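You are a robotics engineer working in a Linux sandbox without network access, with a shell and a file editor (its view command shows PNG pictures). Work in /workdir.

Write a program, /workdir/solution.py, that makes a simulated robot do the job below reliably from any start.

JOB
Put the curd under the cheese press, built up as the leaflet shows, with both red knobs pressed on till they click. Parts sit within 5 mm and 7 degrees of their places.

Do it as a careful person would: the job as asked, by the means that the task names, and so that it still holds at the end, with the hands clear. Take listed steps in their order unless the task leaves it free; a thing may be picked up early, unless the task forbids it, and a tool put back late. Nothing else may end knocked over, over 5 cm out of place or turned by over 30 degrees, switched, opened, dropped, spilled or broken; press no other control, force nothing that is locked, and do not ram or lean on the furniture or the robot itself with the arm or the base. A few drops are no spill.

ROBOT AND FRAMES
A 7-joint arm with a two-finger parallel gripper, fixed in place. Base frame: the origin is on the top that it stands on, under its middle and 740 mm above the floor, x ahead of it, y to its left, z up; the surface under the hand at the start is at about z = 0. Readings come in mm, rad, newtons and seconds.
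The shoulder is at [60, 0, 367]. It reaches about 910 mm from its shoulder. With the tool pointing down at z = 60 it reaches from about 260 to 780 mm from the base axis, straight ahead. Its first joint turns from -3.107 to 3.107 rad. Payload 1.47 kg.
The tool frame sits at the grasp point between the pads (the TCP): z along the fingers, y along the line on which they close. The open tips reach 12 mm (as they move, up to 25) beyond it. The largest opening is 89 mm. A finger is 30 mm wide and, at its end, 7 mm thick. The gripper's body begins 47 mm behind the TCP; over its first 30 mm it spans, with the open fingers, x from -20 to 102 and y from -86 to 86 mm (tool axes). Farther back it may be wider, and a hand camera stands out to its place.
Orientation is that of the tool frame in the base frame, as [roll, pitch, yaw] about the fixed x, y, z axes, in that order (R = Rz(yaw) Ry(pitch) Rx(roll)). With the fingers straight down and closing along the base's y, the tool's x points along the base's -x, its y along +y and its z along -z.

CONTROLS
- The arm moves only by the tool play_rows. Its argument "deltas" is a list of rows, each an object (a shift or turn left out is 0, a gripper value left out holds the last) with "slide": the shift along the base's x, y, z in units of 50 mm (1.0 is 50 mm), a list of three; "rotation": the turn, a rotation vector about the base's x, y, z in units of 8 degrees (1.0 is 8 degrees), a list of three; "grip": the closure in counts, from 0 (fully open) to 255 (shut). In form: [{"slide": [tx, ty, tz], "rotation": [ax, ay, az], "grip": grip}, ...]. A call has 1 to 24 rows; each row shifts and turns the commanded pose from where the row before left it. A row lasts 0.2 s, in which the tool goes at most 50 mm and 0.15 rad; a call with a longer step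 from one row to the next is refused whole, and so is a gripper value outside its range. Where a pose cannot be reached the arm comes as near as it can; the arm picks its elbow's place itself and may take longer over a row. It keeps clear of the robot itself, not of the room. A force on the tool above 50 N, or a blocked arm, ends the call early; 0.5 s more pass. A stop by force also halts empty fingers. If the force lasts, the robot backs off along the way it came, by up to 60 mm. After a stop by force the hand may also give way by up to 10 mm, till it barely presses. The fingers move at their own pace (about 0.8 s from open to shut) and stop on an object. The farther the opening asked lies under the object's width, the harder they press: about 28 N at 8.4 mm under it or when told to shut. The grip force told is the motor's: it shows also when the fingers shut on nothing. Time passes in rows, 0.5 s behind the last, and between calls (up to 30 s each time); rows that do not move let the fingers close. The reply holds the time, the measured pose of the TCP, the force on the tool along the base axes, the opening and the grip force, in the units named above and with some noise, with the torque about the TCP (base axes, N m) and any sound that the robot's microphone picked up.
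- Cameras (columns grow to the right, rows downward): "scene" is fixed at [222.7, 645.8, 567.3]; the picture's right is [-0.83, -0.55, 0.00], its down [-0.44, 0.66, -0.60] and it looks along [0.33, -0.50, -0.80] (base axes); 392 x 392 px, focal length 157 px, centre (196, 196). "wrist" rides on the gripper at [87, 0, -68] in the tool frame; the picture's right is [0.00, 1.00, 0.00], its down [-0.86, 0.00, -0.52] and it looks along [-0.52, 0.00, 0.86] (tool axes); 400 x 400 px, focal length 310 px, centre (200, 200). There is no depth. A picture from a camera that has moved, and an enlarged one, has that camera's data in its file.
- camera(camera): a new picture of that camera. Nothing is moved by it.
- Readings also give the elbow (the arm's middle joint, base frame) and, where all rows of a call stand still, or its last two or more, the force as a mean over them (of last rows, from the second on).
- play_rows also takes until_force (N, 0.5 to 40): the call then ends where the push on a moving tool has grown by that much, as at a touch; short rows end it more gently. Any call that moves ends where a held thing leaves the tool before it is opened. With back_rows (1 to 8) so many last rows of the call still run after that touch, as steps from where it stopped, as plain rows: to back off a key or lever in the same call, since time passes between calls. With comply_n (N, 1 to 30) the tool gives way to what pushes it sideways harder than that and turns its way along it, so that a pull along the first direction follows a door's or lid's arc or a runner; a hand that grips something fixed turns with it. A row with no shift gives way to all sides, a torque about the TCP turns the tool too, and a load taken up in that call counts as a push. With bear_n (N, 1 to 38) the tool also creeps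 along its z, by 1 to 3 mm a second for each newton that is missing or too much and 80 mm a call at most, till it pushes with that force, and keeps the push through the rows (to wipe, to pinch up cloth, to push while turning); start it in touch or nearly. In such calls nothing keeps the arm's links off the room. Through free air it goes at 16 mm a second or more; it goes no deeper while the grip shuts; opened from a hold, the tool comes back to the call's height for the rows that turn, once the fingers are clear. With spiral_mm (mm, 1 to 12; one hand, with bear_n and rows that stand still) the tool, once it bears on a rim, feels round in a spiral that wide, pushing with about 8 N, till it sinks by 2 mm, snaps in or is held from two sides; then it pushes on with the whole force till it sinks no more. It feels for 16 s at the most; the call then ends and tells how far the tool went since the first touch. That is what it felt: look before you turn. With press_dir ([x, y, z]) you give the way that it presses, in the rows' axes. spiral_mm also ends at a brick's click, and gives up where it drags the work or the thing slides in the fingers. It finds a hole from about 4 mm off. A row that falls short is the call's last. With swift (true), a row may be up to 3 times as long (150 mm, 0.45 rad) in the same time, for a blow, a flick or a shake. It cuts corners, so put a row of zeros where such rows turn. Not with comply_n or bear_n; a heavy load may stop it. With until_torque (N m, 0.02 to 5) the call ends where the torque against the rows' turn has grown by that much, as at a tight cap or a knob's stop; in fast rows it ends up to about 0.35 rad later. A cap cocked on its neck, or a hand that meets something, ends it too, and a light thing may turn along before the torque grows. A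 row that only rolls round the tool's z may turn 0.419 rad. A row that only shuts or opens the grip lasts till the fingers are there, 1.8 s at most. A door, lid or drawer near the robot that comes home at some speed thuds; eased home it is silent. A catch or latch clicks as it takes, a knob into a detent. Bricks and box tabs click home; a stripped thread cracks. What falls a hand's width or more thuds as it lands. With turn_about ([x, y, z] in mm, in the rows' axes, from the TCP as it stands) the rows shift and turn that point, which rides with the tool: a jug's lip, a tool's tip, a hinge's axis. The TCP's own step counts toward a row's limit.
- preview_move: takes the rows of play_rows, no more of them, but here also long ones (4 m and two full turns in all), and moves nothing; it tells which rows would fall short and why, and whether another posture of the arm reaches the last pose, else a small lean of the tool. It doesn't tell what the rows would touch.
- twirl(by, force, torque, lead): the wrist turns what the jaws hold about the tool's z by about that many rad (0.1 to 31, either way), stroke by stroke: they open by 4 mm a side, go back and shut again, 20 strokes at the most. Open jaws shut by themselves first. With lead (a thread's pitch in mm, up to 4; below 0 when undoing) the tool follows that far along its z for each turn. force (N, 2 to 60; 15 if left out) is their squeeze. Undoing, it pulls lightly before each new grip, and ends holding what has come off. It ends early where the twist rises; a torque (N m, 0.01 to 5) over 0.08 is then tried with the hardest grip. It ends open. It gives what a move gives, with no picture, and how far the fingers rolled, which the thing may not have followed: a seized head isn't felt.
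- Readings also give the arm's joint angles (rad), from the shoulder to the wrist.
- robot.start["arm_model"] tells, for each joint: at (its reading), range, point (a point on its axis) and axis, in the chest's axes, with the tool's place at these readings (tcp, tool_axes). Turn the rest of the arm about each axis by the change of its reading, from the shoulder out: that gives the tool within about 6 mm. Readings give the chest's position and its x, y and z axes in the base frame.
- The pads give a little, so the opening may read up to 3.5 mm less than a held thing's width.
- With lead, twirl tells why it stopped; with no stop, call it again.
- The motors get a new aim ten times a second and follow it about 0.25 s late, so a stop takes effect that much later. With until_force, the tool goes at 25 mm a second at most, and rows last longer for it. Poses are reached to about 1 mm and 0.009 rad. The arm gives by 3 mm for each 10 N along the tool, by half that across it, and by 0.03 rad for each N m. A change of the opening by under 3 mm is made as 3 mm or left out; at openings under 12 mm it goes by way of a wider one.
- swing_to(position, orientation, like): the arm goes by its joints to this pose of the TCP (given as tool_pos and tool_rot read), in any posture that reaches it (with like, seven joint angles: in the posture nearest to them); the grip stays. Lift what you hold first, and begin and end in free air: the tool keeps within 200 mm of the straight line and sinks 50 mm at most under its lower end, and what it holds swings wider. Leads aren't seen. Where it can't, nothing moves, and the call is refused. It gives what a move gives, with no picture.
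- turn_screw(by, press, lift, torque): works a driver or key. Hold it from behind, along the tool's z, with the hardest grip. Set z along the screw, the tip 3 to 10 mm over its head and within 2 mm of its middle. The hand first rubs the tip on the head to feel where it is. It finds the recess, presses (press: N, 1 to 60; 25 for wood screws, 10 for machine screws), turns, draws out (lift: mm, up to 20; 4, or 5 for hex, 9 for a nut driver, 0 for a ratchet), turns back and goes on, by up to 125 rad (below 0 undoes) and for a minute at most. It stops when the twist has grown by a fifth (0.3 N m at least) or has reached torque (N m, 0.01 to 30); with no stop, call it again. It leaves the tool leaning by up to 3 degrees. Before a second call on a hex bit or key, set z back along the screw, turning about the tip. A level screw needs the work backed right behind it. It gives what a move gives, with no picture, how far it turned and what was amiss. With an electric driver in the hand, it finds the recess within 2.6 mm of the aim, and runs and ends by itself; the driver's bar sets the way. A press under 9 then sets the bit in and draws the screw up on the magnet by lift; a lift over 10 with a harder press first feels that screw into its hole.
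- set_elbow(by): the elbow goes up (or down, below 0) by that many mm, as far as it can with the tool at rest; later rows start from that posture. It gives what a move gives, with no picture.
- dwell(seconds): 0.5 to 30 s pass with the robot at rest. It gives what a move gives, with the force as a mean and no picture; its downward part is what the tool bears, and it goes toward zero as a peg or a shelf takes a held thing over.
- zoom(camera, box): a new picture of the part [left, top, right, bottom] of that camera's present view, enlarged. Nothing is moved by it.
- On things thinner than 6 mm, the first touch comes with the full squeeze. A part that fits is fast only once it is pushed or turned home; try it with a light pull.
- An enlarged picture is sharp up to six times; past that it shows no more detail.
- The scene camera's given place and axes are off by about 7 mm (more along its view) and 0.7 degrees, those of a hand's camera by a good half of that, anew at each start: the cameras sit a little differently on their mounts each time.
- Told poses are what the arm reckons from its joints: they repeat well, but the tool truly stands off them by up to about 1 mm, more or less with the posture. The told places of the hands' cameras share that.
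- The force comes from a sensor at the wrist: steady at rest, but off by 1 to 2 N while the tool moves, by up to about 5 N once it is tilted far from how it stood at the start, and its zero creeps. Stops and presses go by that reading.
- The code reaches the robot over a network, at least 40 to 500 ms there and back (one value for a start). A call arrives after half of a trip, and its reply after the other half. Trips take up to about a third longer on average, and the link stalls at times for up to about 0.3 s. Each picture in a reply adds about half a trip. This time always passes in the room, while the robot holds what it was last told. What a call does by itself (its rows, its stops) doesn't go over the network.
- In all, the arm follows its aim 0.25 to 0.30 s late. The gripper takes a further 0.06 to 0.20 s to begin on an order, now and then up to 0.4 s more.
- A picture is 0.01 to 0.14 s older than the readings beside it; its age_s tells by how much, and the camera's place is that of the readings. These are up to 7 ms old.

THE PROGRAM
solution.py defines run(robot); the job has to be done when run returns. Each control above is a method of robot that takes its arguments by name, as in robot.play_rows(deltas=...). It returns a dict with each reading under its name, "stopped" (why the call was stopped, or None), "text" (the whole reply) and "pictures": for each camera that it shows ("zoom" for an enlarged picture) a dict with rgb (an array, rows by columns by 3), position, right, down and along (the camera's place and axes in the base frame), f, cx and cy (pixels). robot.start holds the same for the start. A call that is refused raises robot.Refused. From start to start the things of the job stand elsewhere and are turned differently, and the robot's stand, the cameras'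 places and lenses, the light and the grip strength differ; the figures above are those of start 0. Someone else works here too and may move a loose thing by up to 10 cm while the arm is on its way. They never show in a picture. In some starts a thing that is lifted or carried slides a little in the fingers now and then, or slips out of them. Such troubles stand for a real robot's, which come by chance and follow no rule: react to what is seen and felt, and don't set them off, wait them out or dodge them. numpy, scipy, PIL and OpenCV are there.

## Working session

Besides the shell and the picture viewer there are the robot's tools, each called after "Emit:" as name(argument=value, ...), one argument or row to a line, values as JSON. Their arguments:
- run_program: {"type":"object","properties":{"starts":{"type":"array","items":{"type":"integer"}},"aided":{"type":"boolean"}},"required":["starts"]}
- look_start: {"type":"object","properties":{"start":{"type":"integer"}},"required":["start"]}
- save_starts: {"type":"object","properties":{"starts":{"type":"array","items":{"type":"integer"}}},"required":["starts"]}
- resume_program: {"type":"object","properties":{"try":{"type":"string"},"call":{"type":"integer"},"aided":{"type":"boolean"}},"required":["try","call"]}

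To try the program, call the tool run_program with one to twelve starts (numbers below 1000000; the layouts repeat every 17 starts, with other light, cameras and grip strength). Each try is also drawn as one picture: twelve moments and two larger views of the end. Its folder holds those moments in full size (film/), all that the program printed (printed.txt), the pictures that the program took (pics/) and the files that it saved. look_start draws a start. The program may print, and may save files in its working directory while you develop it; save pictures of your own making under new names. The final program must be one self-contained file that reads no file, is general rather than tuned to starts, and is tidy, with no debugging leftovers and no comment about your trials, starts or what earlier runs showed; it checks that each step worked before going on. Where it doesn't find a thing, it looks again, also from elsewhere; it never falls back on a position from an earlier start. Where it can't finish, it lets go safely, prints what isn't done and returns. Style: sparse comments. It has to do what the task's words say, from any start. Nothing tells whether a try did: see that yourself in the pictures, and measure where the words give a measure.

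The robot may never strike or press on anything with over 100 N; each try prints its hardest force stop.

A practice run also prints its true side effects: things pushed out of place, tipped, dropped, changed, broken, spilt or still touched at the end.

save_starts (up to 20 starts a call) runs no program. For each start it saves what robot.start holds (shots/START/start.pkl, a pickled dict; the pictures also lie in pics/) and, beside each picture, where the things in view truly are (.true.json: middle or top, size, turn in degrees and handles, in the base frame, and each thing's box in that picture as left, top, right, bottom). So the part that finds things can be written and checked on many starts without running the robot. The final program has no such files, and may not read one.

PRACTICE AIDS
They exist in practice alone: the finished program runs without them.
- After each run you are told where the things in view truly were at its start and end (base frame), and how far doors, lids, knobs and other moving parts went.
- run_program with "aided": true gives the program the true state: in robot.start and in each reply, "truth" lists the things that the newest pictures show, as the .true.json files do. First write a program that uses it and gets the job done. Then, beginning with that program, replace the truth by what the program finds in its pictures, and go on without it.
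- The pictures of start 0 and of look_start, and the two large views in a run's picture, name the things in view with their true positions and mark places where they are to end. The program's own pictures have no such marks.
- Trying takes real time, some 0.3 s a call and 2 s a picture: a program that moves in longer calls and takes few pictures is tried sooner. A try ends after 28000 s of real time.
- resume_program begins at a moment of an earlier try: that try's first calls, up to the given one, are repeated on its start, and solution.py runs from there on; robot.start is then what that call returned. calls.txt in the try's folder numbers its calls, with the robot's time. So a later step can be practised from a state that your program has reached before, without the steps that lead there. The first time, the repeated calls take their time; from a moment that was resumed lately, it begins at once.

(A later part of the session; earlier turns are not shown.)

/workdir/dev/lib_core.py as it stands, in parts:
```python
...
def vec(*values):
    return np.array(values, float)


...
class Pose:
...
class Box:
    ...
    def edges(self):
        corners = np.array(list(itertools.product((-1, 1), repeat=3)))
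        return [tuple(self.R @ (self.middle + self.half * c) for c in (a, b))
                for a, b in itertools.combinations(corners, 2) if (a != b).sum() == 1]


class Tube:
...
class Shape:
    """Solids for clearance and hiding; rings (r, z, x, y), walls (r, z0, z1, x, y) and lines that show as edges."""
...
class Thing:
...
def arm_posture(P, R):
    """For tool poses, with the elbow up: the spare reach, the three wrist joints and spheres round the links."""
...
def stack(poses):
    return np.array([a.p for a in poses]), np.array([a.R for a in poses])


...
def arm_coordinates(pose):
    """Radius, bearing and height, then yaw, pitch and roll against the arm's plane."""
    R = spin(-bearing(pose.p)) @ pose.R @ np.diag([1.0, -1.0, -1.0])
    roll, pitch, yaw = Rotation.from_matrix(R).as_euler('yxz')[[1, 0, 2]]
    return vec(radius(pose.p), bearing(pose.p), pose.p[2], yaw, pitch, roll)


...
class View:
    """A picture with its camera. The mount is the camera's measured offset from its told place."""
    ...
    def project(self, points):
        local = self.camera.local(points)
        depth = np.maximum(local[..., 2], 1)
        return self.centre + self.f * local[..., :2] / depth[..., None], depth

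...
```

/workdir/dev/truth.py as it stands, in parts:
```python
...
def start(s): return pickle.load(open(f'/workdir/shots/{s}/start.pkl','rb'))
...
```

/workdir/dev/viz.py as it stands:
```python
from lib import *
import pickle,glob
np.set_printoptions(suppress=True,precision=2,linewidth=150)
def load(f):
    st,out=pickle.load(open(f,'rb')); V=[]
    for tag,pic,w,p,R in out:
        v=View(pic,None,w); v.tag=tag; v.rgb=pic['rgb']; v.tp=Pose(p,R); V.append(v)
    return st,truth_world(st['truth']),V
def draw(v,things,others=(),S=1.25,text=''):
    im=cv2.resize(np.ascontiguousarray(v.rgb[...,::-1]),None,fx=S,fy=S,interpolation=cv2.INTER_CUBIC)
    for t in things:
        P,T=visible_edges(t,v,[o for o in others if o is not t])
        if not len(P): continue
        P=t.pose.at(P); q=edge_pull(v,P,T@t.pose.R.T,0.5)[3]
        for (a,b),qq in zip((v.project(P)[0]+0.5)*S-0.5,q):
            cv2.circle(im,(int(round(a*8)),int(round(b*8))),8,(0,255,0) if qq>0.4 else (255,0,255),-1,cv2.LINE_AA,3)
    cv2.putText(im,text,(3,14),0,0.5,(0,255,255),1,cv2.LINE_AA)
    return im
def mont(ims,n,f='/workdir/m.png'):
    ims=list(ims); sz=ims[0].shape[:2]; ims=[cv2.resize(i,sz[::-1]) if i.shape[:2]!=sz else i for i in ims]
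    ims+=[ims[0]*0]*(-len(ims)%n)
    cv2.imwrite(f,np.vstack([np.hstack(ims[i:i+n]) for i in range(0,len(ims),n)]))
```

Emit:
run_program(
  starts=[18,19,20,24,25,27,28,29,30,31,33],
  aided=true,
)

```text
start 18: the program ran to its end; ended at 1 s after 1 calls; force stops 0; side effects: none; picture: runs/010_start18/film.png
truly, at the start (base frame, mm): cheese press base middle [407.0, 355.0, 42.0], turned 90.0 degrees; guide rod middle [342.0, 150.0, 143.0], turned 90.0 degrees; guide rod middle [342.0, 560.0, 143.0], turned 90.0 degrees; whey dish middle [341.0, 16.0, 24.0], turned -151.0 degrees; draining rack middle [531.0, -9.0, 27.0], turned 84.0 degrees; curd hoop middle [487.0, 160.0, 52.0], turned 90.0 degrees; press follower middle [621.0, 209.0, 44.0], turned 3.0 degrees; pressing bar middle [447.0, 690.0, 62.0], turned -180.0 degrees; large iron weight middle [519.0, 600.0, 25.0], turned 90.0 degrees; medium iron weight middle [519.0, 515.0, 23.0], turned 90.0 degrees; small iron weight middle [624.0, 289.0, 22.0], turned 64.0 degrees; top tie bar middle [597.0, 505.0, 31.0], turned 90.0 degrees; rod end knob middle [313.0, 627.0, 24.0], turned 67.0 degrees; rod end knob middle [369.0, 636.0, 24.0], turned -165.0 degrees; dairy board middle [467.0, 355.0, 17.0], turned 90.0 degrees
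truly, at the end (base frame, mm): cheese press base middle [407.0, 355.0, 42.0], turned 90.0 degrees; guide rod middle [342.0, 150.0, 143.0], turned 90.0 degrees; guide rod middle [342.0, 560.0, 143.0], turned 90.0 degrees; whey dish middle [341.0, 16.0, 24.0], turned -151.0 degrees; draining rack middle [531.0, -9.0, 27.0], turned 84.0 degrees; curd hoop middle [487.0, 160.0, 52.0], turned 90.0 degrees; press follower middle [621.0, 209.0, 44.0], turned 3.0 degrees; pressing bar middle [447.0, 690.0, 62.0], turned -180.0 degrees; large iron weight middle [519.0, 600.0, 25.0], turned 90.0 degrees; medium iron weight middle [519.0, 515.0, 23.0], turned 90.0 degrees; small iron weight middle [624.0, 289.0, 22.0], turned 64.0 degrees; top tie bar middle [597.0, 505.0, 31.0], turned 90.0 degrees; rod end knob middle [313.0, 627.0, 24.0], turned 67.0 degrees; rod end knob middle [369.0, 636.0, 24.0], turned -165.0 degrees; dairy board middle [467.0, 355.0, 17.0], turned 90.0 degrees
no view far
no view far
no view far
no view far
no view far
no view far
no view near
no view near
no view near
no view near
no view whey dish
no view small iron weight
no view rod end knob
no view rod end knob

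start 19: the program ran to its end; ended at 62 s after 31 calls; force stops 0; side effects: none; picture: runs/010_start19/film.png
truly, at the start (base frame, mm): cheese press base middle [506.0, -105.0, 42.0], turned 134.0 degrees; guide rod middle [603.0, -297.0, 143.0], turned 134.0 degrees; guide rod middle [317.0, -3.0, 143.0], turned 134.0 degrees; whey dish middle [716.0, -396.0, 24.0], turned -13.0 degrees; draining rack middle [832.0, -273.0, 27.0], turned 121.0 degrees; curd hoop middle [729.0, -136.0, 52.0], turned 138.0 degrees; press follower middle [656.0, -12.0, 44.0], turned 4.0 degrees; pressing bar middle [301.0, 163.0, 62.0], turned -136.0 degrees; large iron weight middle [433.0, 122.0, 25.0], turned -179.0 degrees; medium iron weight middle [355.0, 75.0, 23.0], turned 64.0 degrees; small iron weight middle [591.0, -241.0, 22.0], turned 27.0 degrees; top tie bar middle [537.0, 135.0, 31.0], turned 134.0 degrees; rod end knob middle [577.0, 158.0, 16.0], turned 146.0 degrees
truly, at the end (base frame, mm): cheese press base middle [506.0, -105.0, 42.0], turned 134.0 degrees; guide rod middle [603.0, -297.0, 143.0], turned 134.0 degrees; guide rod middle [317.0, -3.0, 143.0], turned 134.0 degrees; whey dish middle [716.0, -396.0, 24.0], turned -13.0 degrees; draining rack middle [832.0, -273.0, 27.0], turned 121.0 degrees; curd hoop middle [729.0, -136.0, 52.0], turned 138.0 degrees; press follower middle [656.0, -12.0, 44.0], turned 4.0 degrees; pressing bar middle [301.0, 163.0, 62.0], turned -136.0 degrees; large iron weight middle [433.0, 122.0, 25.0], turned -179.0 degrees; medium iron weight middle [355.0, 75.0, 23.0], turned 64.0 degrees; small iron weight middle [591.0, -241.0, 22.0], turned 27.0 degrees; top tie bar middle [537.0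, 135.0, 31.0], turned 134.0 degrees; rod end knob middle [279.0, 239.0, 16.0], turned 89.0 degrees; dairy board middle [549.0, -63.0, 17.0], turned 134.0 degrees

start 20: the program ran to its end; ended at 63 s after 33 calls; force stops 0; side effects: none; picture: runs/010_start20/film.png
truly, at the start (base frame, mm): cheese press base middle [335.0, 300.0, 42.0], turned 90.0 degrees; guide rod middle [270.0, 95.0, 143.0], turned 90.0 degrees; guide rod middle [270.0, 505.0, 143.0], turned 90.0 degrees; whey dish middle [279.0, -13.0, 24.0], turned 121.0 degrees; draining rack middle [496.0, -57.0, 27.0], turned -10.0 degrees; curd hoop middle [415.0, 105.0, 52.0], turned 90.0 degrees; press follower middle [530.0, 65.0, 44.0], turned 88.0 degrees; pressing bar middle [375.0, 635.0, 62.0], turned -180.0 degrees; large iron weight middle [366.0, 559.0, 25.0], turned -106.0 degrees; medium iron weight middle [455.0, 202.0, 23.0], turned -70.0 degrees; small iron weight middle [383.0, 470.0, 22.0], turned 57.0 degrees; top tie bar middle [525.0, 450.0, 31.0], turned 90.0 degrees; rod end knob middle [219.0, 570.0, 13.0], turned 91.0 degrees; rod end knob middle [450.0, 375.0, 24.0], turned -64.0 degrees; cheese press leaflet middle [122.0, 378.0, 133.0], turned 95.0 degrees
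truly, at the end (base frame, mm): cheese press base middle [335.0, 300.0, 42.0], turned 90.0 degrees; guide rod middle [270.0, 95.0, 143.0], turned 90.0 degrees; guide rod middle [270.0, 505.0, 143.0], turned 90.0 degrees; whey dish middle [279.0, -13.0, 24.0], turned 121.0 degrees; draining rack middle [496.0, -57.0, 27.0], turned -10.0 degrees; curd hoop middle [415.0, 105.0, 52.0], turned 90.0 degrees; press follower middle [530.0, 65.0, 44.0], turned 88.0 degrees; pressing bar middle [375.0, 635.0, 62.0], turned -180.0 degrees; large iron weight middle [366.0, 559.0, 25.0], turned -106.0 degrees; medium iron weight middle [455.0, 202.0, 23.0], turned -70.0 degrees; small iron weight middle [383.0, 470.0, 22.0], turned 57.0 degrees; top tie bar middle [525.0, 450.0, 31.0], turned 90.0 degrees; rod end knob middle [219.0, 570.0, 13.0], turned 91.0 degrees; rod end knob middle [450.0, 375.0, 24.0], turned -64.0 degrees; cheese press leaflet middle [122.0, 378.0, 133.0], turned 95.0 degrees; dairy board middle [395.0, 300.0, 17.0], turned 90.0 degrees

start 24: the program ran to its end; ended at 81 s after 35 calls; force stops 0; side effects: none; picture: runs/010_start24/film.png
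truly, at the start (base frame, mm): cheese press base middle [365.0, -338.0, 42.0], turned 2.0 degrees; guide rod middle [158.0, -281.0, 143.0], turned 2.0 degrees; guide rod middle [568.0, -265.0, 143.0], turned 2.0 degrees; whey dish middle [30.0, -232.0, 20.0], turned 109.0 degrees; draining rack middle [32.0, -412.0, 27.0], turned -39.0 degrees; curd hoop middle [174.0, -425.0, 52.0], turned 2.0 degrees; press follower middle [274.0, -522.0, 44.0], turned -92.0 degrees; pressing bar middle [702.0, -365.0, 62.0], turned 92.0 degrees; large iron weight middle [776.0, -414.0, 20.0], turned -176.0 degrees; medium iron weight middle [530.0, -444.0, 23.0], turned 2.0 degrees; small iron weight middle [445.0, -447.0, 22.0], turned 2.0 degrees; top tie bar middle [523.0, -522.0, 31.0], turned 2.0 degrees; rod end knob middle [554.0, -315.0, 24.0], turned 77.0 degrees; rod end knob middle [593.0, -382.0, 24.0], turned -155.0 degrees; dairy board middle [368.0, -398.0, 17.0], turned 2.0 degrees
truly, at the end (base frame, mm): cheese press base middle [365.0, -338.0, 42.0], turned 2.0 degrees; guide rod middle [158.0, -281.0, 143.0], turned 2.0 degrees; guide rod middle [568.0, -265.0, 143.0], turned 2.0 degrees; whey dish middle [30.0, -232.0, 20.0], turned 109.0 degrees; draining rack middle [32.0, -412.0, 27.0], turned -39.0 degrees; curd hoop middle [174.0, -425.0, 52.0], turned 2.0 degrees; press follower middle [274.0, -522.0, 44.0], turned -92.0 degrees; pressing bar middle [702.0, -365.0, 62.0], turned 92.0 degrees; large iron weight middle [776.0, -414.0, 20.0], turned -176.0 degrees; medium iron weight middle [530.0, -444.0, 23.0], turned 2.0 degrees; small iron weight middle [445.0, -447.0, 22.0], turned 2.0 degrees; top tie bar middle [523.0, -522.0, 31.0], turned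 2.0 degrees; rod end knob middle [554.0, -315.0, 24.0], turned 77.0 degrees; rod end knob middle [593.0, -382.0, 24.0], turned -155.0 degrees; dairy board middle [368.0, -398.0, 17.0], turned 2.0 degrees; cheese press leaflet middle [480.0, -82.0, 133.0], turned -8.0 degrees
no view large iron weight

start 25: the program ran to its end; ended at 61 s after 32 calls; force stops 0; side effects: none; picture: runs/010_start25/film.png
truly, at the start (base frame, mm): cheese press base middle [448.0, 365.0, 42.0], turned 90.0 degrees; guide rod middle [382.0, 160.0, 143.0], turned 90.0 degrees; guide rod middle [385.0, 570.0, 143.0], turned 90.0 degrees; whey dish middle [466.0, 12.0, 24.0], turned 61.0 degrees; draining rack middle [629.0, -10.0, 27.0], turned -36.0 degrees; curd hoop middle [527.0, 169.0, 52.0], turned 90.0 degrees; press follower middle [645.0, 122.0, 44.0], turned 176.0 degrees; pressing bar middle [491.0, 699.0, 62.0], turned 180.0 degrees; large iron weight middle [549.0, 533.0, 25.0], turned -90.0 degrees; medium iron weight middle [463.0, 576.0, 23.0], turned 79.0 degrees; small iron weight middle [561.0, 293.0, 22.0], turned -17.0 degrees; top tie bar middle [639.0, 513.0, 31.0], turned 90.0 degrees; rod end knob middle [283.0, 608.0, 13.0], turned 117.0 degrees; rod end knob middle [394.0, 642.0, 24.0], turned -41.0 degrees; dairy board middle [508.0, 364.0, 17.0], turned 90.0 degrees; cheese press leaflet middle [182.0, 385.0, 133.0], turned 82.0 degrees
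truly, at the end (base frame, mm): cheese press base middle [448.0, 365.0, 42.0], turned 90.0 degrees; guide rod middle [382.0, 160.0, 143.0], turned 90.0 degrees; guide rod middle [385.0, 570.0, 143.0], turned 90.0 degrees; whey dish middle [466.0, 12.0, 24.0], turned 61.0 degrees; draining rack middle [629.0, -10.0, 27.0], turned -36.0 degrees; curd hoop middle [527.0, 169.0, 52.0], turned 90.0 degrees; press follower middle [645.0, 122.0, 44.0], turned 176.0 degrees; pressing bar middle [491.0, 699.0, 62.0], turned 180.0 degrees; large iron weight middle [549.0, 533.0, 25.0], turned -90.0 degrees; medium iron weight middle [463.0, 576.0, 23.0], turned 79.0 degrees; small iron weight middle [561.0, 293.0, 22.0], turned -17.0 degrees; top tie bar middle [639.0, 513.0, 31.0], turned 90.0 degrees; rod end knob middle [283.0, 608.0, 13.0], turned 117.0 degrees; cheese press leaflet middle [182.0, 385.0, 133.0], turned 82.0 degrees; dairy board middle [508.0, 364.0, 17.0], turned 90.0 degrees
no view rod end knob

start 27: the program ran to its end; ended at 56 s after 36 calls; force stops 0; side effects: none; picture: runs/010_start27/film.png
truly, at the start (base frame, mm): cheese press base middle [350.0, -369.0, 42.0], turned 88.0 degrees; guide rod middle [278.0, -572.0, 143.0], turned 88.0 degrees; guide rod middle [292.0, -162.0, 143.0], turned 88.0 degrees; whey dish middle [327.0, -745.0, 24.0], turned 44.0 degrees; draining rack middle [552.0, -600.0, 27.0], turned -1.0 degrees; curd hoop middle [382.0, -579.0, 52.0], turned 80.0 degrees; press follower middle [534.0, -403.0, 44.0], turned -42.0 degrees; pressing bar middle [401.0, -35.0, 62.0], turned 178.0 degrees; large iron weight middle [470.0, -128.0, 25.0], turned 88.0 degrees; medium iron weight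 middle [479.0, -265.0, 23.0], turned -157.0 degrees; small iron weight middle [557.0, -63.0, 22.0], turned 8.0 degrees; top tie bar middle [545.0, -225.0, 31.0], turned 88.0 degrees; rod end knob middle [471.0, 41.0, 13.0], turned 179.0 degrees; rod end knob middle [410.0, -107.0, 24.0], turned -153.0 degrees; cheese press leaflet middle [64.0, -369.0, 133.0], turned 92.0 degrees; dairy board middle [410.0, -371.0, 17.0], turned 88.0 degrees
truly, at the end (base frame, mm): cheese press base middle [350.0, -369.0, 42.0], turned 88.0 degrees; guide rod middle [278.0, -572.0, 143.0], turned 88.0 degrees; guide rod middle [292.0, -162.0, 143.0], turned 88.0 degrees; whey dish middle [327.0, -745.0, 24.0], turned 44.0 degrees; draining rack middle [552.0, -600.0, 27.0], turned -1.0 degrees; curd hoop middle [382.0, -579.0, 52.0], turned 80.0 degrees; press follower middle [534.0, -403.0, 44.0], turned -42.0 degrees; pressing bar middle [401.0, -35.0, 62.0], turned 178.0 degrees; large iron weight middle [470.0, -128.0, 25.0], turned 88.0 degrees; medium iron weight middle [479.0, -265.0, 23.0], turned -157.0 degrees; small iron weight middle [557.0, -63.0, 22.0], turned 8.0 degrees; top tie bar middle [545.0, -225.0, 31.0], turned 88.0 degrees; rod end knob middle [471.0, 41.0, 13.0], turned 179.0 degrees; rod end knob middle [410.0, -107.0, 24.0], turned -153.0 degrees

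start 28: the program ran to its end; ended at 1 s after 1 calls; force stops 0; side effects: none; picture: runs/010_start28/film.png
truly, at the start (base frame, mm): cheese press base middle [522.0, 101.0, 42.0], turned 135.0 degrees; guide rod middle [620.0, -91.0, 143.0], turned 135.0 degrees; guide rod middle [332.0, 201.0, 143.0], turned 135.0 degrees; whey dish middle [692.0, -232.0, 22.0], turned -26.0 degrees; draining rack middle [796.0, -97.0, 27.0], turned -14.0 degrees; curd hoop middle [670.0, -15.0, 52.0], turned -130.0 degrees; press follower middle [758.0, 66.0, 44.0], turned -44.0 degrees; pressing bar middle [316.0, 367.0, 62.0], turned -135.0 degrees; large iron weight middle [430.0, 354.0, 25.0], turned 135.0 degrees; medium iron weight middle [493.0, 316.0, 23.0], turned 134.0 degrees; small iron weight middle [375.0, 305.0, 22.0], turned -163.0 degrees; top tie bar middle [552.0, 341.0, 31.0], turned 135.0 degrees; rod end knob middle [292.0, 476.0, 10.0], turned 59.0 degrees; cheese press leaflet middle [412.0, -84.0, 133.0], turned 138.0 degrees; dairy board middle [565.0, 143.0, 17.0], turned 135.0 degrees
truly, at the end (base frame, mm): cheese press base middle [522.0, 101.0, 42.0], turned 135.0 degrees; guide rod middle [620.0, -91.0, 143.0], turned 135.0 degrees; guide rod middle [332.0, 201.0, 143.0], turned 135.0 degrees; whey dish middle [692.0, -232.0, 22.0], turned -26.0 degrees; draining rack middle [796.0, -97.0, 27.0], turned -14.0 degrees; curd hoop middle [670.0, -15.0, 52.0], turned -130.0 degrees; press follower middle [758.0, 66.0, 44.0], turned -44.0 degrees; pressing bar middle [316.0, 367.0, 62.0], turned -135.0 degrees; large iron weight middle [430.0, 354.0, 25.0], turned 135.0 degrees; medium iron weight middle [493.0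, 316.0, 23.0], turned 134.0 degrees; small iron weight middle [375.0, 305.0, 22.0], turned -163.0 degrees; top tie bar middle [552.0, 341.0, 31.0], turned 135.0 degrees; rod end knob middle [292.0, 476.0, 10.0], turned 59.0 degrees; cheese press leaflet middle [412.0, -84.0, 133.0], turned 138.0 degrees; dairy board middle [565.0, 143.0, 17.0], turned 135.0 degrees
no view far
no view far
no view far
no view far
no view far
no view far
no view near
no view near
no view near
no view near
no view whey dish
no view small iron weight
no view rod end knob

start 29: the program ran to its end; ended at 72 s after 37 calls; force stops 0; side effects: none; picture: runs/010_start29/film.png
truly, at the start (base frame, mm): cheese press base middle [300.0, 372.0, 42.0], turned 91.0 degrees; guide rod middle [240.0, 165.0, 143.0], turned 91.0 degrees; guide rod middle [230.0, 575.0, 143.0], turned 91.0 degrees; whey dish middle [296.0, -8.0, 24.0], turned -146.0 degrees; draining rack middle [490.0, 44.0, 27.0], turned -168.0 degrees; curd hoop middle [506.0, 209.0, 52.0], turned 19.0 degrees; press follower middle [497.0, 346.0, 44.0], turned -129.0 degrees; pressing bar middle [331.0, 708.0, 62.0], turned -179.0 degrees; large iron weight middle [397.0, 634.0, 25.0], turned 66.0 degrees; medium iron weight middle [408.0, 535.0, 23.0], turned 91.0 degrees; small iron weight middle [270.0, 594.0, 22.0], turned 0.0 degrees; top tie bar middle [486.0, 527.0, 31.0], turned 91.0 degrees; rod end knob middle [487.0, 690.0, 24.0], turned 60.0 degrees; rod end knob middle [283.0, 778.0, 10.0], turned 159.0 degrees; cheese press leaflet middle [33.0, 438.0, 133.0], turned 97.0 degrees; dairy board middle [360.0, 374.0, 17.0], turned 91.0 degrees
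truly, at the end (base frame, mm): cheese press base middle [300.0, 372.0, 42.0], turned 91.0 degrees; guide rod middle [240.0, 165.0, 143.0], turned 91.0 degrees; guide rod middle [230.0, 575.0, 143.0], turned 91.0 degrees; whey dish middle [296.0, -8.0, 24.0], turned -146.0 degrees; draining rack middle [490.0, 44.0, 27.0], turned -168.0 degrees; curd hoop middle [506.0, 209.0, 52.0], turned 19.0 degrees; press follower middle [497.0, 346.0, 44.0], turned -129.0 degrees; pressing bar middle [331.0, 708.0, 62.0], turned -179.0 degrees; large iron weight middle [397.0, 634.0, 25.0], turned 66.0 degrees; medium iron weight middle [408.0, 535.0, 23.0], turned 91.0 degrees; small iron weight middle [270.0, 594.0, 22.0], turned 0.0 degrees; top tie bar middle [486.0, 527.0, 31.0], turned 91.0 degrees; rod end knob middle [487.0, 690.0, 24.0], turned 60.0 degrees; rod end knob middle [283.0, 778.0, 10.0], turned 159.0 degrees; cheese press leaflet middle [33.0, 438.0, 133.0], turned 97.0 degrees; dairy board middle [360.0, 374.0, 17.0], turned 91.0 degrees

start 30: the program ran to its end; ended at 60 s after 36 calls; force stops 0; side effects: none; picture: runs/010_start30/film.png
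truly, at the start (base frame, mm): cheese press base middle [335.0, 400.0, 42.0], turned 90.0 degrees; guide rod middle [270.0, 195.0, 143.0], turned 90.0 degrees; guide rod middle [270.0, 605.0, 143.0], turned 90.0 degrees; whey dish middle [312.0, 37.0, 24.0], turned -129.0 degrees; draining rack middle [494.0, 1.0, 25.0], turned 124.0 degrees; curd hoop middle [415.0, 205.0, 52.0], turned 90.0 degrees; press follower middle [535.0, 198.0, 44.0], turned 89.0 degrees; pressing bar middle [375.0, 735.0, 62.0], turned -180.0 degrees; large iron weight middle [349.0, 606.0, 25.0], turned 101.0 degrees; medium iron weight middle [447.0, 560.0, 23.0], turned 90.0 degrees; small iron weight middle [574.0, 341.0, 8.0], turned -109.0 degrees; top tie bar middle [525.0, 550.0, 31.0], turned 90.0 degrees; rod end knob middle [194.0, 643.0, 10.0], turned -7.0 degrees; dairy board middle [395.0, 400.0, 17.0], turned 90.0 degrees
truly, at the end (base frame, mm): cheese press base middle [335.0, 400.0, 42.0], turned 90.0 degrees; guide rod middle [270.0, 195.0, 143.0], turned 90.0 degrees; guide rod middle [270.0, 605.0, 143.0], turned 90.0 degrees; whey dish middle [312.0, 37.0, 24.0], turned -129.0 degrees; draining rack middle [494.0, 1.0, 25.0], turned 124.0 degrees; curd hoop middle [415.0, 205.0, 52.0], turned 90.0 degrees; press follower middle [535.0, 198.0, 44.0], turned 89.0 degrees; pressing bar middle [375.0, 735.0, 62.0], turned -180.0 degrees; large iron weight middle [349.0, 606.0, 25.0], turned 101.0 degrees; medium iron weight middle [447.0, 560.0, 23.0], turned 90.0 degrees; small iron weight middle [574.0, 341.0, 8.0], turned -109.0 degrees; top tie bar middle [525.0, 550.0, 31.0], turned 90.0 degrees; rod end knob middle [460.0, 469.0, 24.0], turned -64.0 degrees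; rod end knob middle [194.0, 643.0, 10.0], turned -7.0 degrees; dairy board middle [395.0, 400.0, 17.0], turned 90.0 degrees; cheese press leaflet middle [83.0, 445.0, 133.0], turned 91.0 degrees
no view rod end knob

start 31: the program ran to its end; ended at 67 s after 35 calls; force stops 0; side effects: none; picture: runs/010_start31/film.png
truly, at the start (base frame, mm): cheese press base middle [389.0, 350.0, 42.0], turned 89.0 degrees; guide rod middle [322.0, 145.0, 143.0], turned 89.0 degrees; guide rod middle [326.0, 555.0, 143.0], turned 89.0 degrees; whey dish middle [279.0, 24.0, 23.0], turned -86.0 degrees; draining rack middle [542.0, -24.0, 27.0], turned 158.0 degrees; curd hoop middle [468.0, 154.0, 52.0], turned 89.0 degrees; press follower middle [621.0, 154.0, 41.0], turned -57.0 degrees; pressing bar middle [433.0, 684.0, 62.0], turned 179.0 degrees; large iron weight middle [514.0, 567.0, 25.0], turned 35.0 degrees; medium iron weight middle [513.0, 279.0, 23.0], turned -90.0 degrees; small iron weight middle [509.0, 374.0, 22.0], turned -158.0 degrees; top tie bar middle [581.0, 498.0, 31.0], turned 89.0 degrees; rod end knob middle [409.0, 754.0, 16.0], turned -142.0 degrees; rod end knob middle [442.0, 499.0, 24.0], turned -81.0 degrees; dairy board middle [449.0, 349.0, 17.0], turned 89.0 degrees; cheese press leaflet middle [135.0, 369.0, 133.0], turned 83.0 degrees
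truly, at the end (base frame, mm): whey dish middle [279.0, 24.0, 23.0], turned -86.0 degrees; pressing bar middle [433.0, 684.0, 62.0], turned 179.0 degrees; top tie bar middle [581.0, 498.0, 31.0], turned 89.0 degrees; rod end knob middle [409.0, 754.0, 16.0], turned -142.0 degrees; dairy board middle [449.0, 349.0, 17.0], turned 89.0 degrees; cheese press leaflet middle [135.0, 369.0, 133.0], turned 83.0 degrees

start 33: the program ran to its end; ended at 76 s after 37 calls; force stops 0; side effects: none; picture: runs/010_start33/film.png
truly, at the start (base frame, mm): cheese press base middle [440.0, 14.0, 42.0], turned 47.0 degrees; guide rod middle [252.0, -90.0, 143.0], turned 47.0 degrees; guide rod middle [534.0, 208.0, 143.0], turned 47.0 degrees; whey dish middle [186.0, -144.0, 24.0], turned 55.0 degrees; draining rack middle [265.0, -284.0, 27.0], turned -144.0 degrees; curd hoop middle [354.0, -163.0, 52.0], turned -42.0 degrees; press follower middle [475.0, -207.0, 44.0], turned -24.0 degrees; pressing bar middle [700.0, 230.0, 62.0], turned 137.0 degrees; large iron weight middle [698.0, 126.0, 25.0], turned 162.0 degrees; medium iron weight middle [540.0, -134.0, 23.0], turned 176.0 degrees; small iron weight middle [616.0, 167.0, 22.0], turned 101.0 degrees; top tie bar middle [681.0, -7.0, 31.0], turned 47.0 degrees; dairy board middle [484.0, -27.0, 17.0], turned 47.0 degrees
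truly, at the end (base frame, mm): cheese press base middle [440.0, 14.0, 42.0], turned 47.0 degrees; guide rod middle [252.0, -90.0, 143.0], turned 47.0 degrees; guide rod middle [534.0, 208.0, 143.0], turned 47.0 degrees; whey dish middle [186.0, -144.0, 24.0], turned 55.0 degrees; draining rack middle [265.0, -284.0, 27.0], turned -144.0 degrees; curd hoop middle [354.0, -163.0, 52.0], turned -42.0 degrees; press follower middle [475.0, -207.0, 44.0], turned -24.0 degrees; pressing bar middle [700.0, 230.0, 62.0], turned 137.0 degrees; large iron weight middle [698.0, 126.0, 25.0], turned 162.0 degrees; medium iron weight middle [540.0, -134.0, 23.0], turned 176.0 degrees; small iron weight middle [616.0, 167.0, 22.0], turned 101.0 degrees; top tie bar middle [681.0, -7.0, 31.0], turned 47.0 degrees; rod end knob middle [590.0, 221.0, 24.0], turned 27.0 degrees; dairy board middle [484.0, -27.0, 17.0], turned 47.0 degrees; cheese press leaflet middle [347.0, 284.0, 133.0], turned 37.0 degrees
STOP stopped in row 22: the arm was blocked (upper arm on something outside); the commanded pose is now the measured one
```

```bash
cd /workdir/dev; cat > /tmp/a.py <<'EOF'
import sys; sys.path.insert(0,'/workdir/dev')
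from viz import *
import truth
for s in range(34):
    st=truth.start(s); p=Pose(st['tool_pos'],Rotation.from_euler('xyz',st['tool_rot']).as_matrix())
    sp,j=arm_posture(*stack([p]))[:2]
    if s<17 or s in(18,28): print(s,p.p,np.array(st['joint angles']),sp,j,arm_coordinates(p)[3:])
EOF
python /tmp/a.py; cat ../runs/010_start33/calls.txt | cut -c1-200 | tail -25
```

```text
0 [296.4 353.8 358.1] [ 0.88 -0.17  0.1   2.13  0.02  1.18 -2.17] [225.91] [[-0.    1.18 -2.16]] [2.16 0.   0.  ]
1 [464.3 263.5 294.8] [ 0.29  0.08  0.29  2.05 -0.03  1.02 -2.54] [206.42] [[ 0.    1.02 -2.57]] [ 2.57  0.   -0.  ]
2 [460.7  37.5 334.7] [ 1.53 -0.76 -1.15  2.21 -0.7   1.37 -2.46] [241.15] [[-0.    1.11 -3.05]] [ 3.05 -0.    0.  ]
3 [278.1 337.6 270.1] [ 0.9  -0.15  0.1   2.38  0.02  0.92 -2.16] [208.87] [[-0.    0.91 -2.14]] [2.14 0.   0.  ]
4 [293.5 398.5 350. ] [ 0.93 -0.04  0.11  2.02  0.    1.16 -2.1 ] [199.62] [[-0.    1.16 -2.1 ]] [2.1 0.  0. ]
5 [324.  417.6 369.4] [ 0.91  0.06  0.1   1.85 -0.01  1.23 -2.13] [162.26] [[ 0.    1.23 -2.14]] [ 2.14 -0.   -0.  ]
6 [180.6 386.1 370.7] [ 1.16 -0.24  0.1   2.17  0.03  1.22 -1.9 ] [235.85] [[ 0.    1.21 -1.87]] [ 1.87  0.   -0.  ]
7 [ 110.1 -388.4  352.3] [-1.52 -0.28  0.08  2.25  0.02  1.17  1.68] [241.87] [[0.   1.17 1.7 ]] [-1.7  0.  -0. ]
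8 [418.  180.5 368.5] [ 1.26 -0.34 -0.7   2.18 -0.23  1.24 -2.47] [239.93] [[ 0.    1.21 -2.67]] [ 2.67  0.   -0.  ]
9 [457.9  67.1 327.8] [ 1.57 -0.7  -1.16  2.23 -0.66  1.31 -2.43] [237.79] [[-0.    1.09 -2.97]] [2.97 0.   0.  ]
10 [ 128.  -483.1  352.8] [-1.42  0.04 -0.01  1.91  0.    1.18  1.71] [175.67] [[0.   1.18 1.71]] [-1.71  0.   -0.  ]
11 [239.4 279.  272.2] [ 0.88 -0.41  0.12  2.6   0.06  0.95 -2.19] [148.07] [[ 0.    0.95 -2.14]] [ 2.14 -0.    0.  ]
12 [266.3 343.  316.1] [ 0.9  -0.22  0.12  2.31  0.03  1.06 -2.14] [228.72] [[ 0.    1.05 -2.11]] [ 2.11  0.   -0.  ]
13 [244.8 368.4 322.4] [ 1.   -0.18  0.1   2.25  0.02  1.07 -2.05] [242.37] [[-0.    1.07 -2.03]] [2.04 0.   0.  ]
14 [272.4 292.8 296.4] [ 0.8  -0.33  0.13  2.46  0.05  1.01 -2.24] [186.06] [[ 0.    1.01 -2.2 ]] [ 2.2 -0.   0. ]
15 [ 437.6 -209.8  335.8] [-0.65 -0.13  0.14  2.16  0.02  1.11  2.62] [232.73] [[-0.    1.11  2.63]] [-2.63  0.    0.  ]
16 [ 288.7 -219.3  293.2] [-0.85 -0.49  0.09  2.6   0.05  1.03  2.34] [146.65] [[0.   1.03 2.38]] [-2.38 -0.   -0.  ]
18 [462.5  10.2 273.5] [ 1.42 -0.61 -1.27  2.33 -0.65  1.11 -2.6 ] [211.07] [[-0.    0.93 -3.12]] [ 3.12 -0.    0.  ]
28 [452.7 -96.7 280.2] [-1.8  -0.95  1.28  2.28  0.92  1.37  2.18] [215.37] [[0.   0.95 2.9 ]] [-2.9  0.  -0. ]
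13 20.8 s camera
14 25.3 s play_rows
15 26.6 s set_elbow
16 26.8 s camera
17 31.4 s play_rows
18 31.6 s camera
19 35.5 s play_rows
20 35.7 s camera
21 39.8 s play_rows
22 40.0 s camera
23 44.0 s play_rows
24 44.2 s camera
25 50.6 s play_rows
26 52.0 s play_rows
27 52.2 s zoom
28 58.3 s play_rows
29 59.8 s set_elbow
30 60.0 s zoom
31 64.7 s play_rows
32 66.4 s set_elbow
33 66.7 s zoom
34 72.4 s play_rows
35 74.2 s play_rows
36 75.5 s set_elbow
37 75.7 s zoom
```

```bash
cd /workdir/runs/010_start33; ls . film pics | head -60; cat printed.txt; python - <<'EOF'
import sys; sys.path.insert(0,'/workdir/dev')
from viz import *
st,W,V=load('out.pkl')
for v in V: print(v.tag,v.tp.p,arm_coordinates(v.tp),arm_posture(*stack([v.tp]))[:2])
EOF
```

```text
.:
calls.txt
film
film.png
out.pkl
pics
printed.txt
solution.py

film:
00_0s.png
01_7s.png
02_12s.png
03_18s.png
04_25s.png
05_31s.png
06_40s.png
07_51s.png
08_58s.png
09_65s.png
10_72s.png
11_76s.png

pics:
000_scene.json
000_scene.png
000_wrist.json
000_wrist.png
005_wrist.json
005_wrist.png
009_wrist.json
009_wrist.png
011_wrist.json
011_wrist.png
014_wrist.json
014_wrist.png
016_wrist.json
016_wrist.png
020_wrist.json
020_wrist.png
023_wrist.json
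023_wrist.png
025_wrist.json
025_wrist.png
028_wrist.json
028_wrist.png
030_wrist.json
030_wrist.png
034_zoom.json
034_zoom.png
038_zoom.json
038_zoom.png
042_zoom.json
042_zoom.png
047_zoom.json
047_zoom.png
STOP stopped in row 22: the arm was blocked (upper arm on something outside); the commanded pose is now the measured one
far [ 203.9 -224.9  363.6] [267.   -1.  363.6   0.   -0.5  -0. ] (array([45.08]), array([[-0.  ,  0.97,  0.  ]]))
far [337.3 -89.6 363.5] [291.42  -0.31 363.5    0.    -0.5   -0.  ] (array([55.72]), array([[-0.  ,  0.87,  0.  ]]))
far [500.1  59.1 363.7] [444.05   0.13 363.7    0.    -0.5   -0.  ] (array([164.4]), array([[-0.01,  0.53,  0.  ]]))
far [661.2 214.1 362.8] [638.19   0.34 362.8    0.    -0.5   -0.  ] (array([161.76]), array([[-0.  ,  0.57, -0.  ]]))
far [605.3 311.2 366.6] [627.85   0.52 366.6   -0.    -0.    -0.  ] (array([44.97]), array([[-0.  ,  1.42,  0.  ]]))
far [ 324.5 -100.1  366.6] [282.81  -0.36 366.6    0.     0.    -0.  ] (array([172.55]), array([[-0.  ,  1.31, -0.  ]]))
near [431.7   4.1 187.7] [371.72   0.01 187.7   -2.28   0.     0.  ] (array([152.52]), array([[0.  , 0.63, 2.27]]))
near [448.8   5.4 188.1] [388.84   0.01 188.1   -0.78   0.    -0.  ] (array([171.14]), array([[0.  , 0.65, 0.78]]))
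near [448.4  23.6 187.6] [389.12   0.06 187.6    0.77   0.    -0.  ] (array([170.37]), array([[-0.  ,  0.65, -0.77]]))
near [431.6  23.1 187.3] [372.32   0.06 187.3    2.27  -0.    -0.  ] (array([153.45]), array([[ 0.01,  0.64, -2.28]]))
whey dish [ 138.3 -179.9  116.8] [196.2   -1.16 116.8    1.81  -0.6   -0.  ] (array([57.64]), array([[ 0.66,  0.82, -2.8 ]]))
rod end knob [ 243.8 -131.7  389.1] [226.11  -0.62 389.1    0.06  -0.6    0.02] (array([36.4]), array([[ 0.11,  1.18, -0.16]]))
small iron weight [620.  167.6 133. ] [584.54   0.29 133.    -0.    -0.    -0.  ] (array([140.62]), array([[-0.01,  0.76,  0.01]]))
rod end knob [609. 165. 117.] [573.26   0.29 117.     1.6   -0.6    0.  ] (array([120.63]), array([[ 0.7 ,  1.03, -2.25]]))
```

View /workdir/runs/010_start33/film.png

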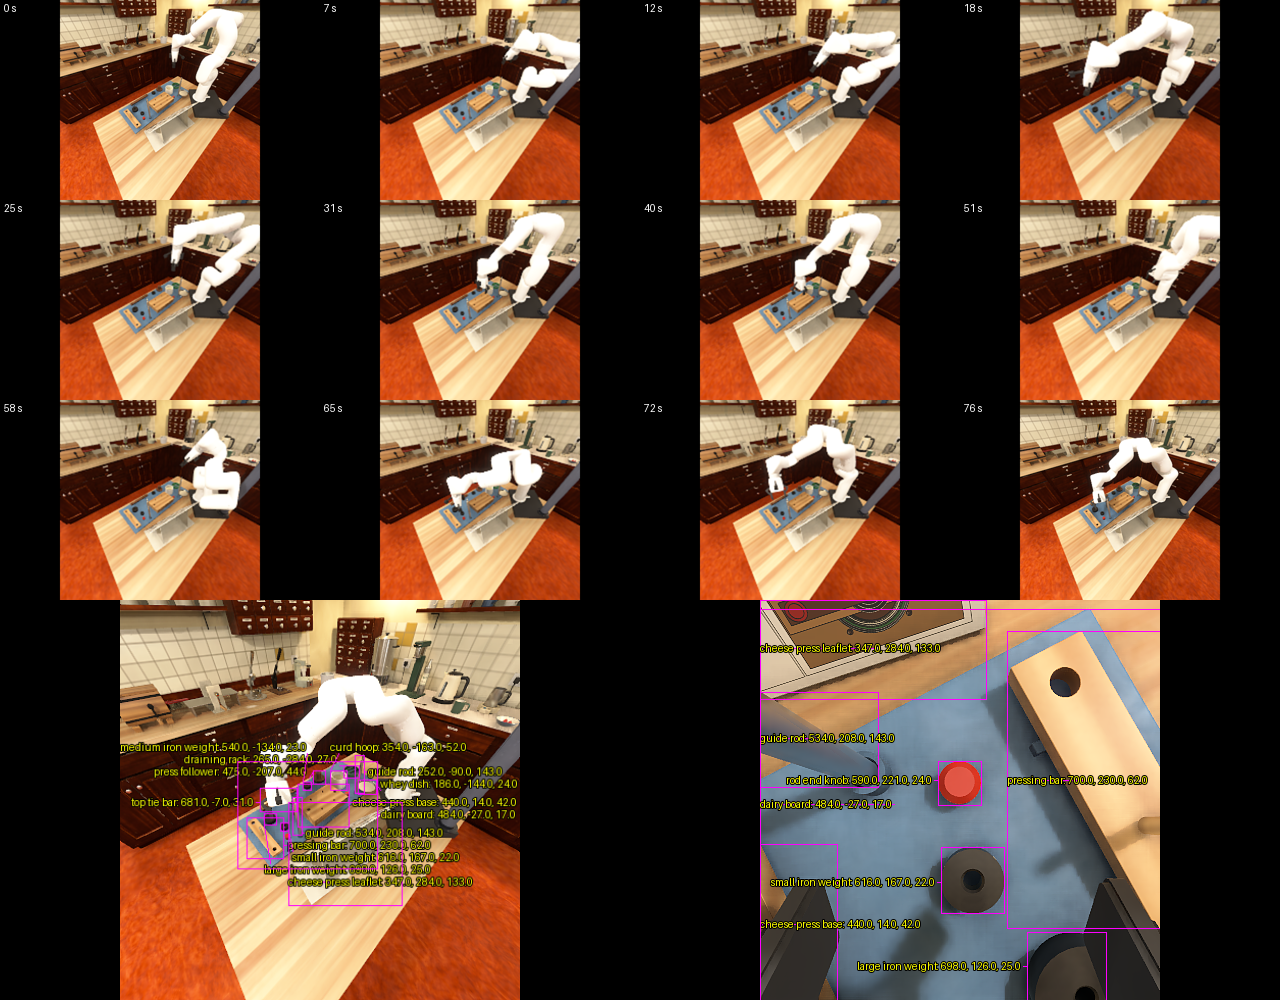

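```bash
cd /workdir; python - <<'EOF'
import sys; sys.path.insert(0,'/workdir/dev')
from viz import *
import truth
ims=[cv2.imread('/workdir/runs/010_start33/film/'+f) for f in ('01_7s.png','08_58s.png')]
print(ims[0].shape)
for s in (33,0,7,2):
    st=truth.start(s); p=st['pictures']['scene']; ims.append(p['rgb'][...,::-1].copy())
for s in range(17): p=truth.start(s)['pictures']['scene']; print(s,np.round(p['position']),end='; ')
print([ (j['range']) for j in st['arm_model']['joints']] if isinstance(st['arm_model'],dict) and 'joints' in st['arm_model'] else st['arm_model'])
mont([cv2.resize(i,(520,520)) for i in ims],3)
EOF
```

```text
(400, 640, 3)
0 [223. 646. 567.]; 1 [ 55. 498. 734.]; 2 [ 223. -496.  728.]; 3 [398. 646. 567.]; 4 [398. 646. 733.]; 5 [399. 499. 572.]; 6 [ 402. -494.  728.]; 7 [ 398. -497.  726.]; 8 [400. 646. 727.]; 9 [221. 646. 734.]; 10 [ 398. -648.  726.]; 11 [400. 496. 719.]; 12 [399. 498. 573.]; 13 [398. 648. 733.]; 14 [401. 647. 719.]; 15 [ 220. -498.  726.]; 16 [ 223. -644.  576.]; {'at': [1.52943, -0.7648, -1.15349, 2.20662, -0.70319, 1.36834, -2.46318], 'range': [[-3.05433, 3.05433], [-2.02458, 2.05949], [-3.05433, 3.05433], [-0.05236, 3.15905], [-3.05433, 3.05433], [-1.65806, 3.10669], [-3.05433, 3.05433]], 'point': [[60.0, 0.0, 0.0], [60.0, 0.0, 0.0], [51.6, -202.7, 211.4], [100.2, -189.4, 226.2], [401.9, -10.0, 214.7], [401.9, -10.0, 214.7], [460.9, 37.7, 117.6]], 'axis': [[0.0, 0.0, 1.0], [-0.9991, 0.0413, 0.0], [-0.0286, -0.6919, 0.7215], [-0.3778, 0.6757, 0.633], [0.7616, 0.6155, -0.2025], [-0.6286, 0.7777, -0.0002], [-0.001, -0.0011, -1.0]], 'slides': [False, False, False, False, False, False, False], 'tcp': [460.7, 37.5, -32.2], 'tool_axes': [[-1.0, -0.0013, 0.001], [-0.0013, 1.0, -0.0011], [-0.001, -0.0011, -1.0]]}
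```

View /workdir/m.png

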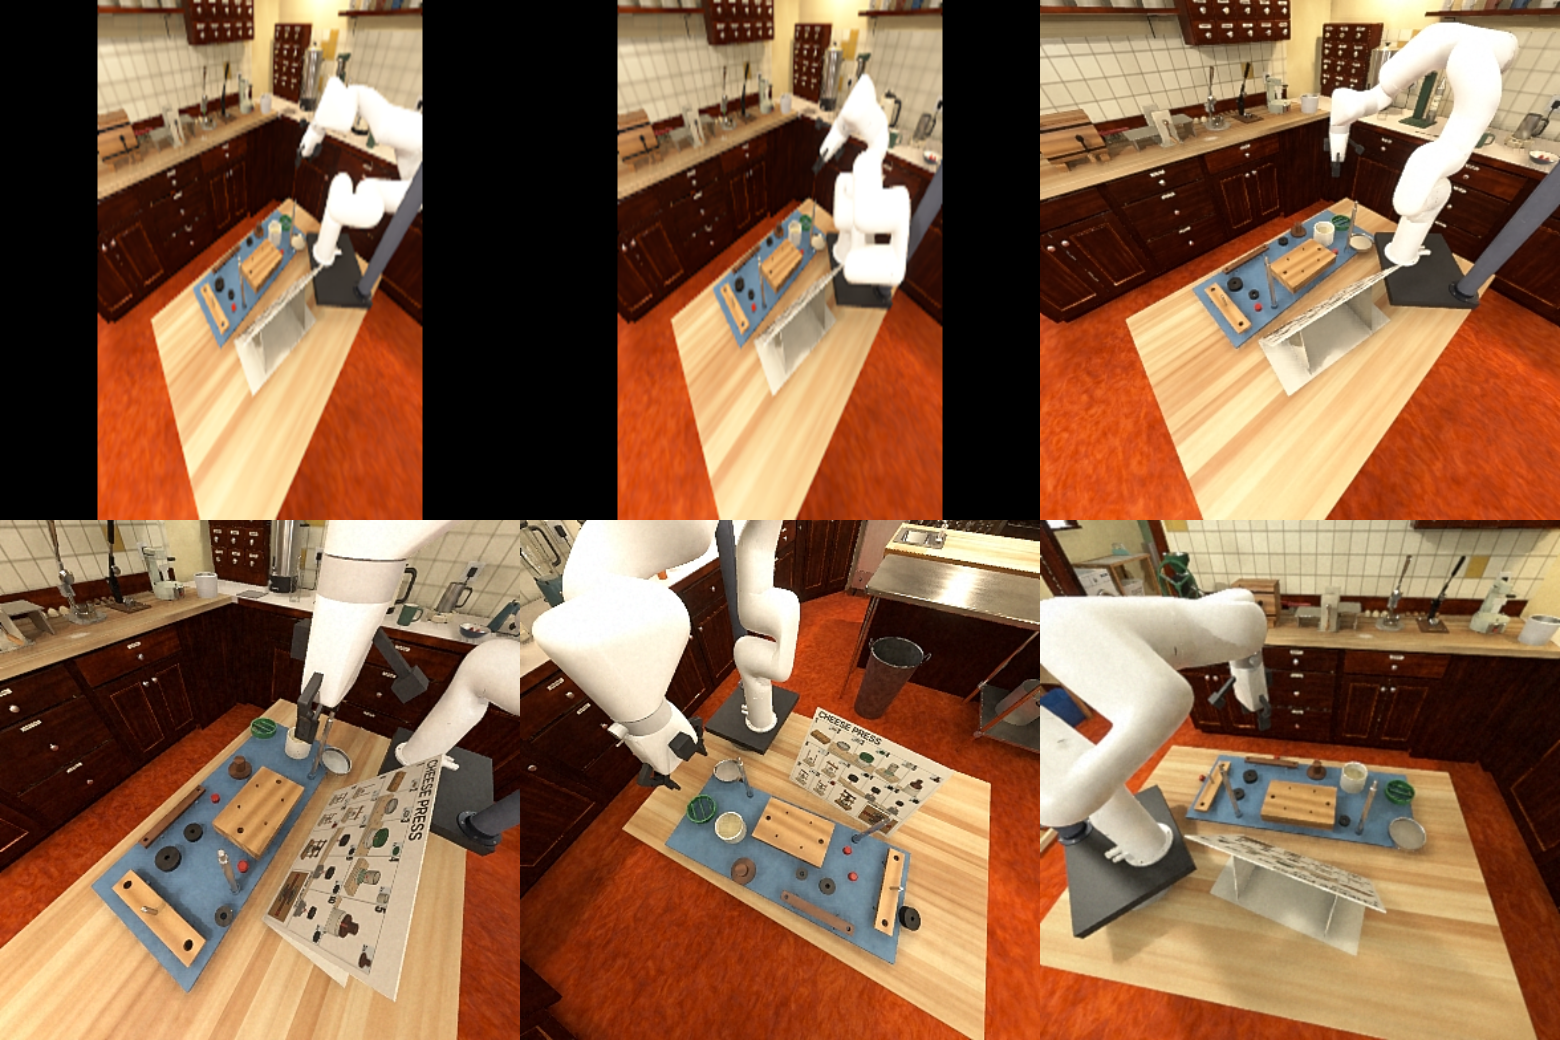

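```bash
cd /workdir; cat > /tmp/a.py <<'EOF'
import sys; sys.path.insert(0,'/workdir/dev')
from viz import *
import truth
def ped(x0,x1,y,z0,z1,mx,mr):
    slab=Box((x0,-y,z0),(x1,y,z1))
    return Thing('p',Shape([slab,Tube(mr,z1,700,0,mx,0)],[(mr,z1+30,mx,0)],[(mr,z1+30,700,mx,0)],slab.edges(),round_=False,step=8),Pose())
ims=[]
P=ped(-215,135,115,80,100,-160,28)
for s in (33,0,7,2,10,15):
    st=truth.start(s); p=st['pictures']['scene']; v=View(p); v.rgb=p['rgb']
    im=draw(v,[P],S=3); c=(v.project(vec(-40,0,150))[0]*3).astype(int); x=np.clip(c[0]-250,0,1176-500); y=np.clip(c[1]-250,0,1176-500)
    ims.append(im[y:y+500,x:x+500])
mont(ims,3)
EOF
python /tmp/a.py
```

```text
(no output)
```

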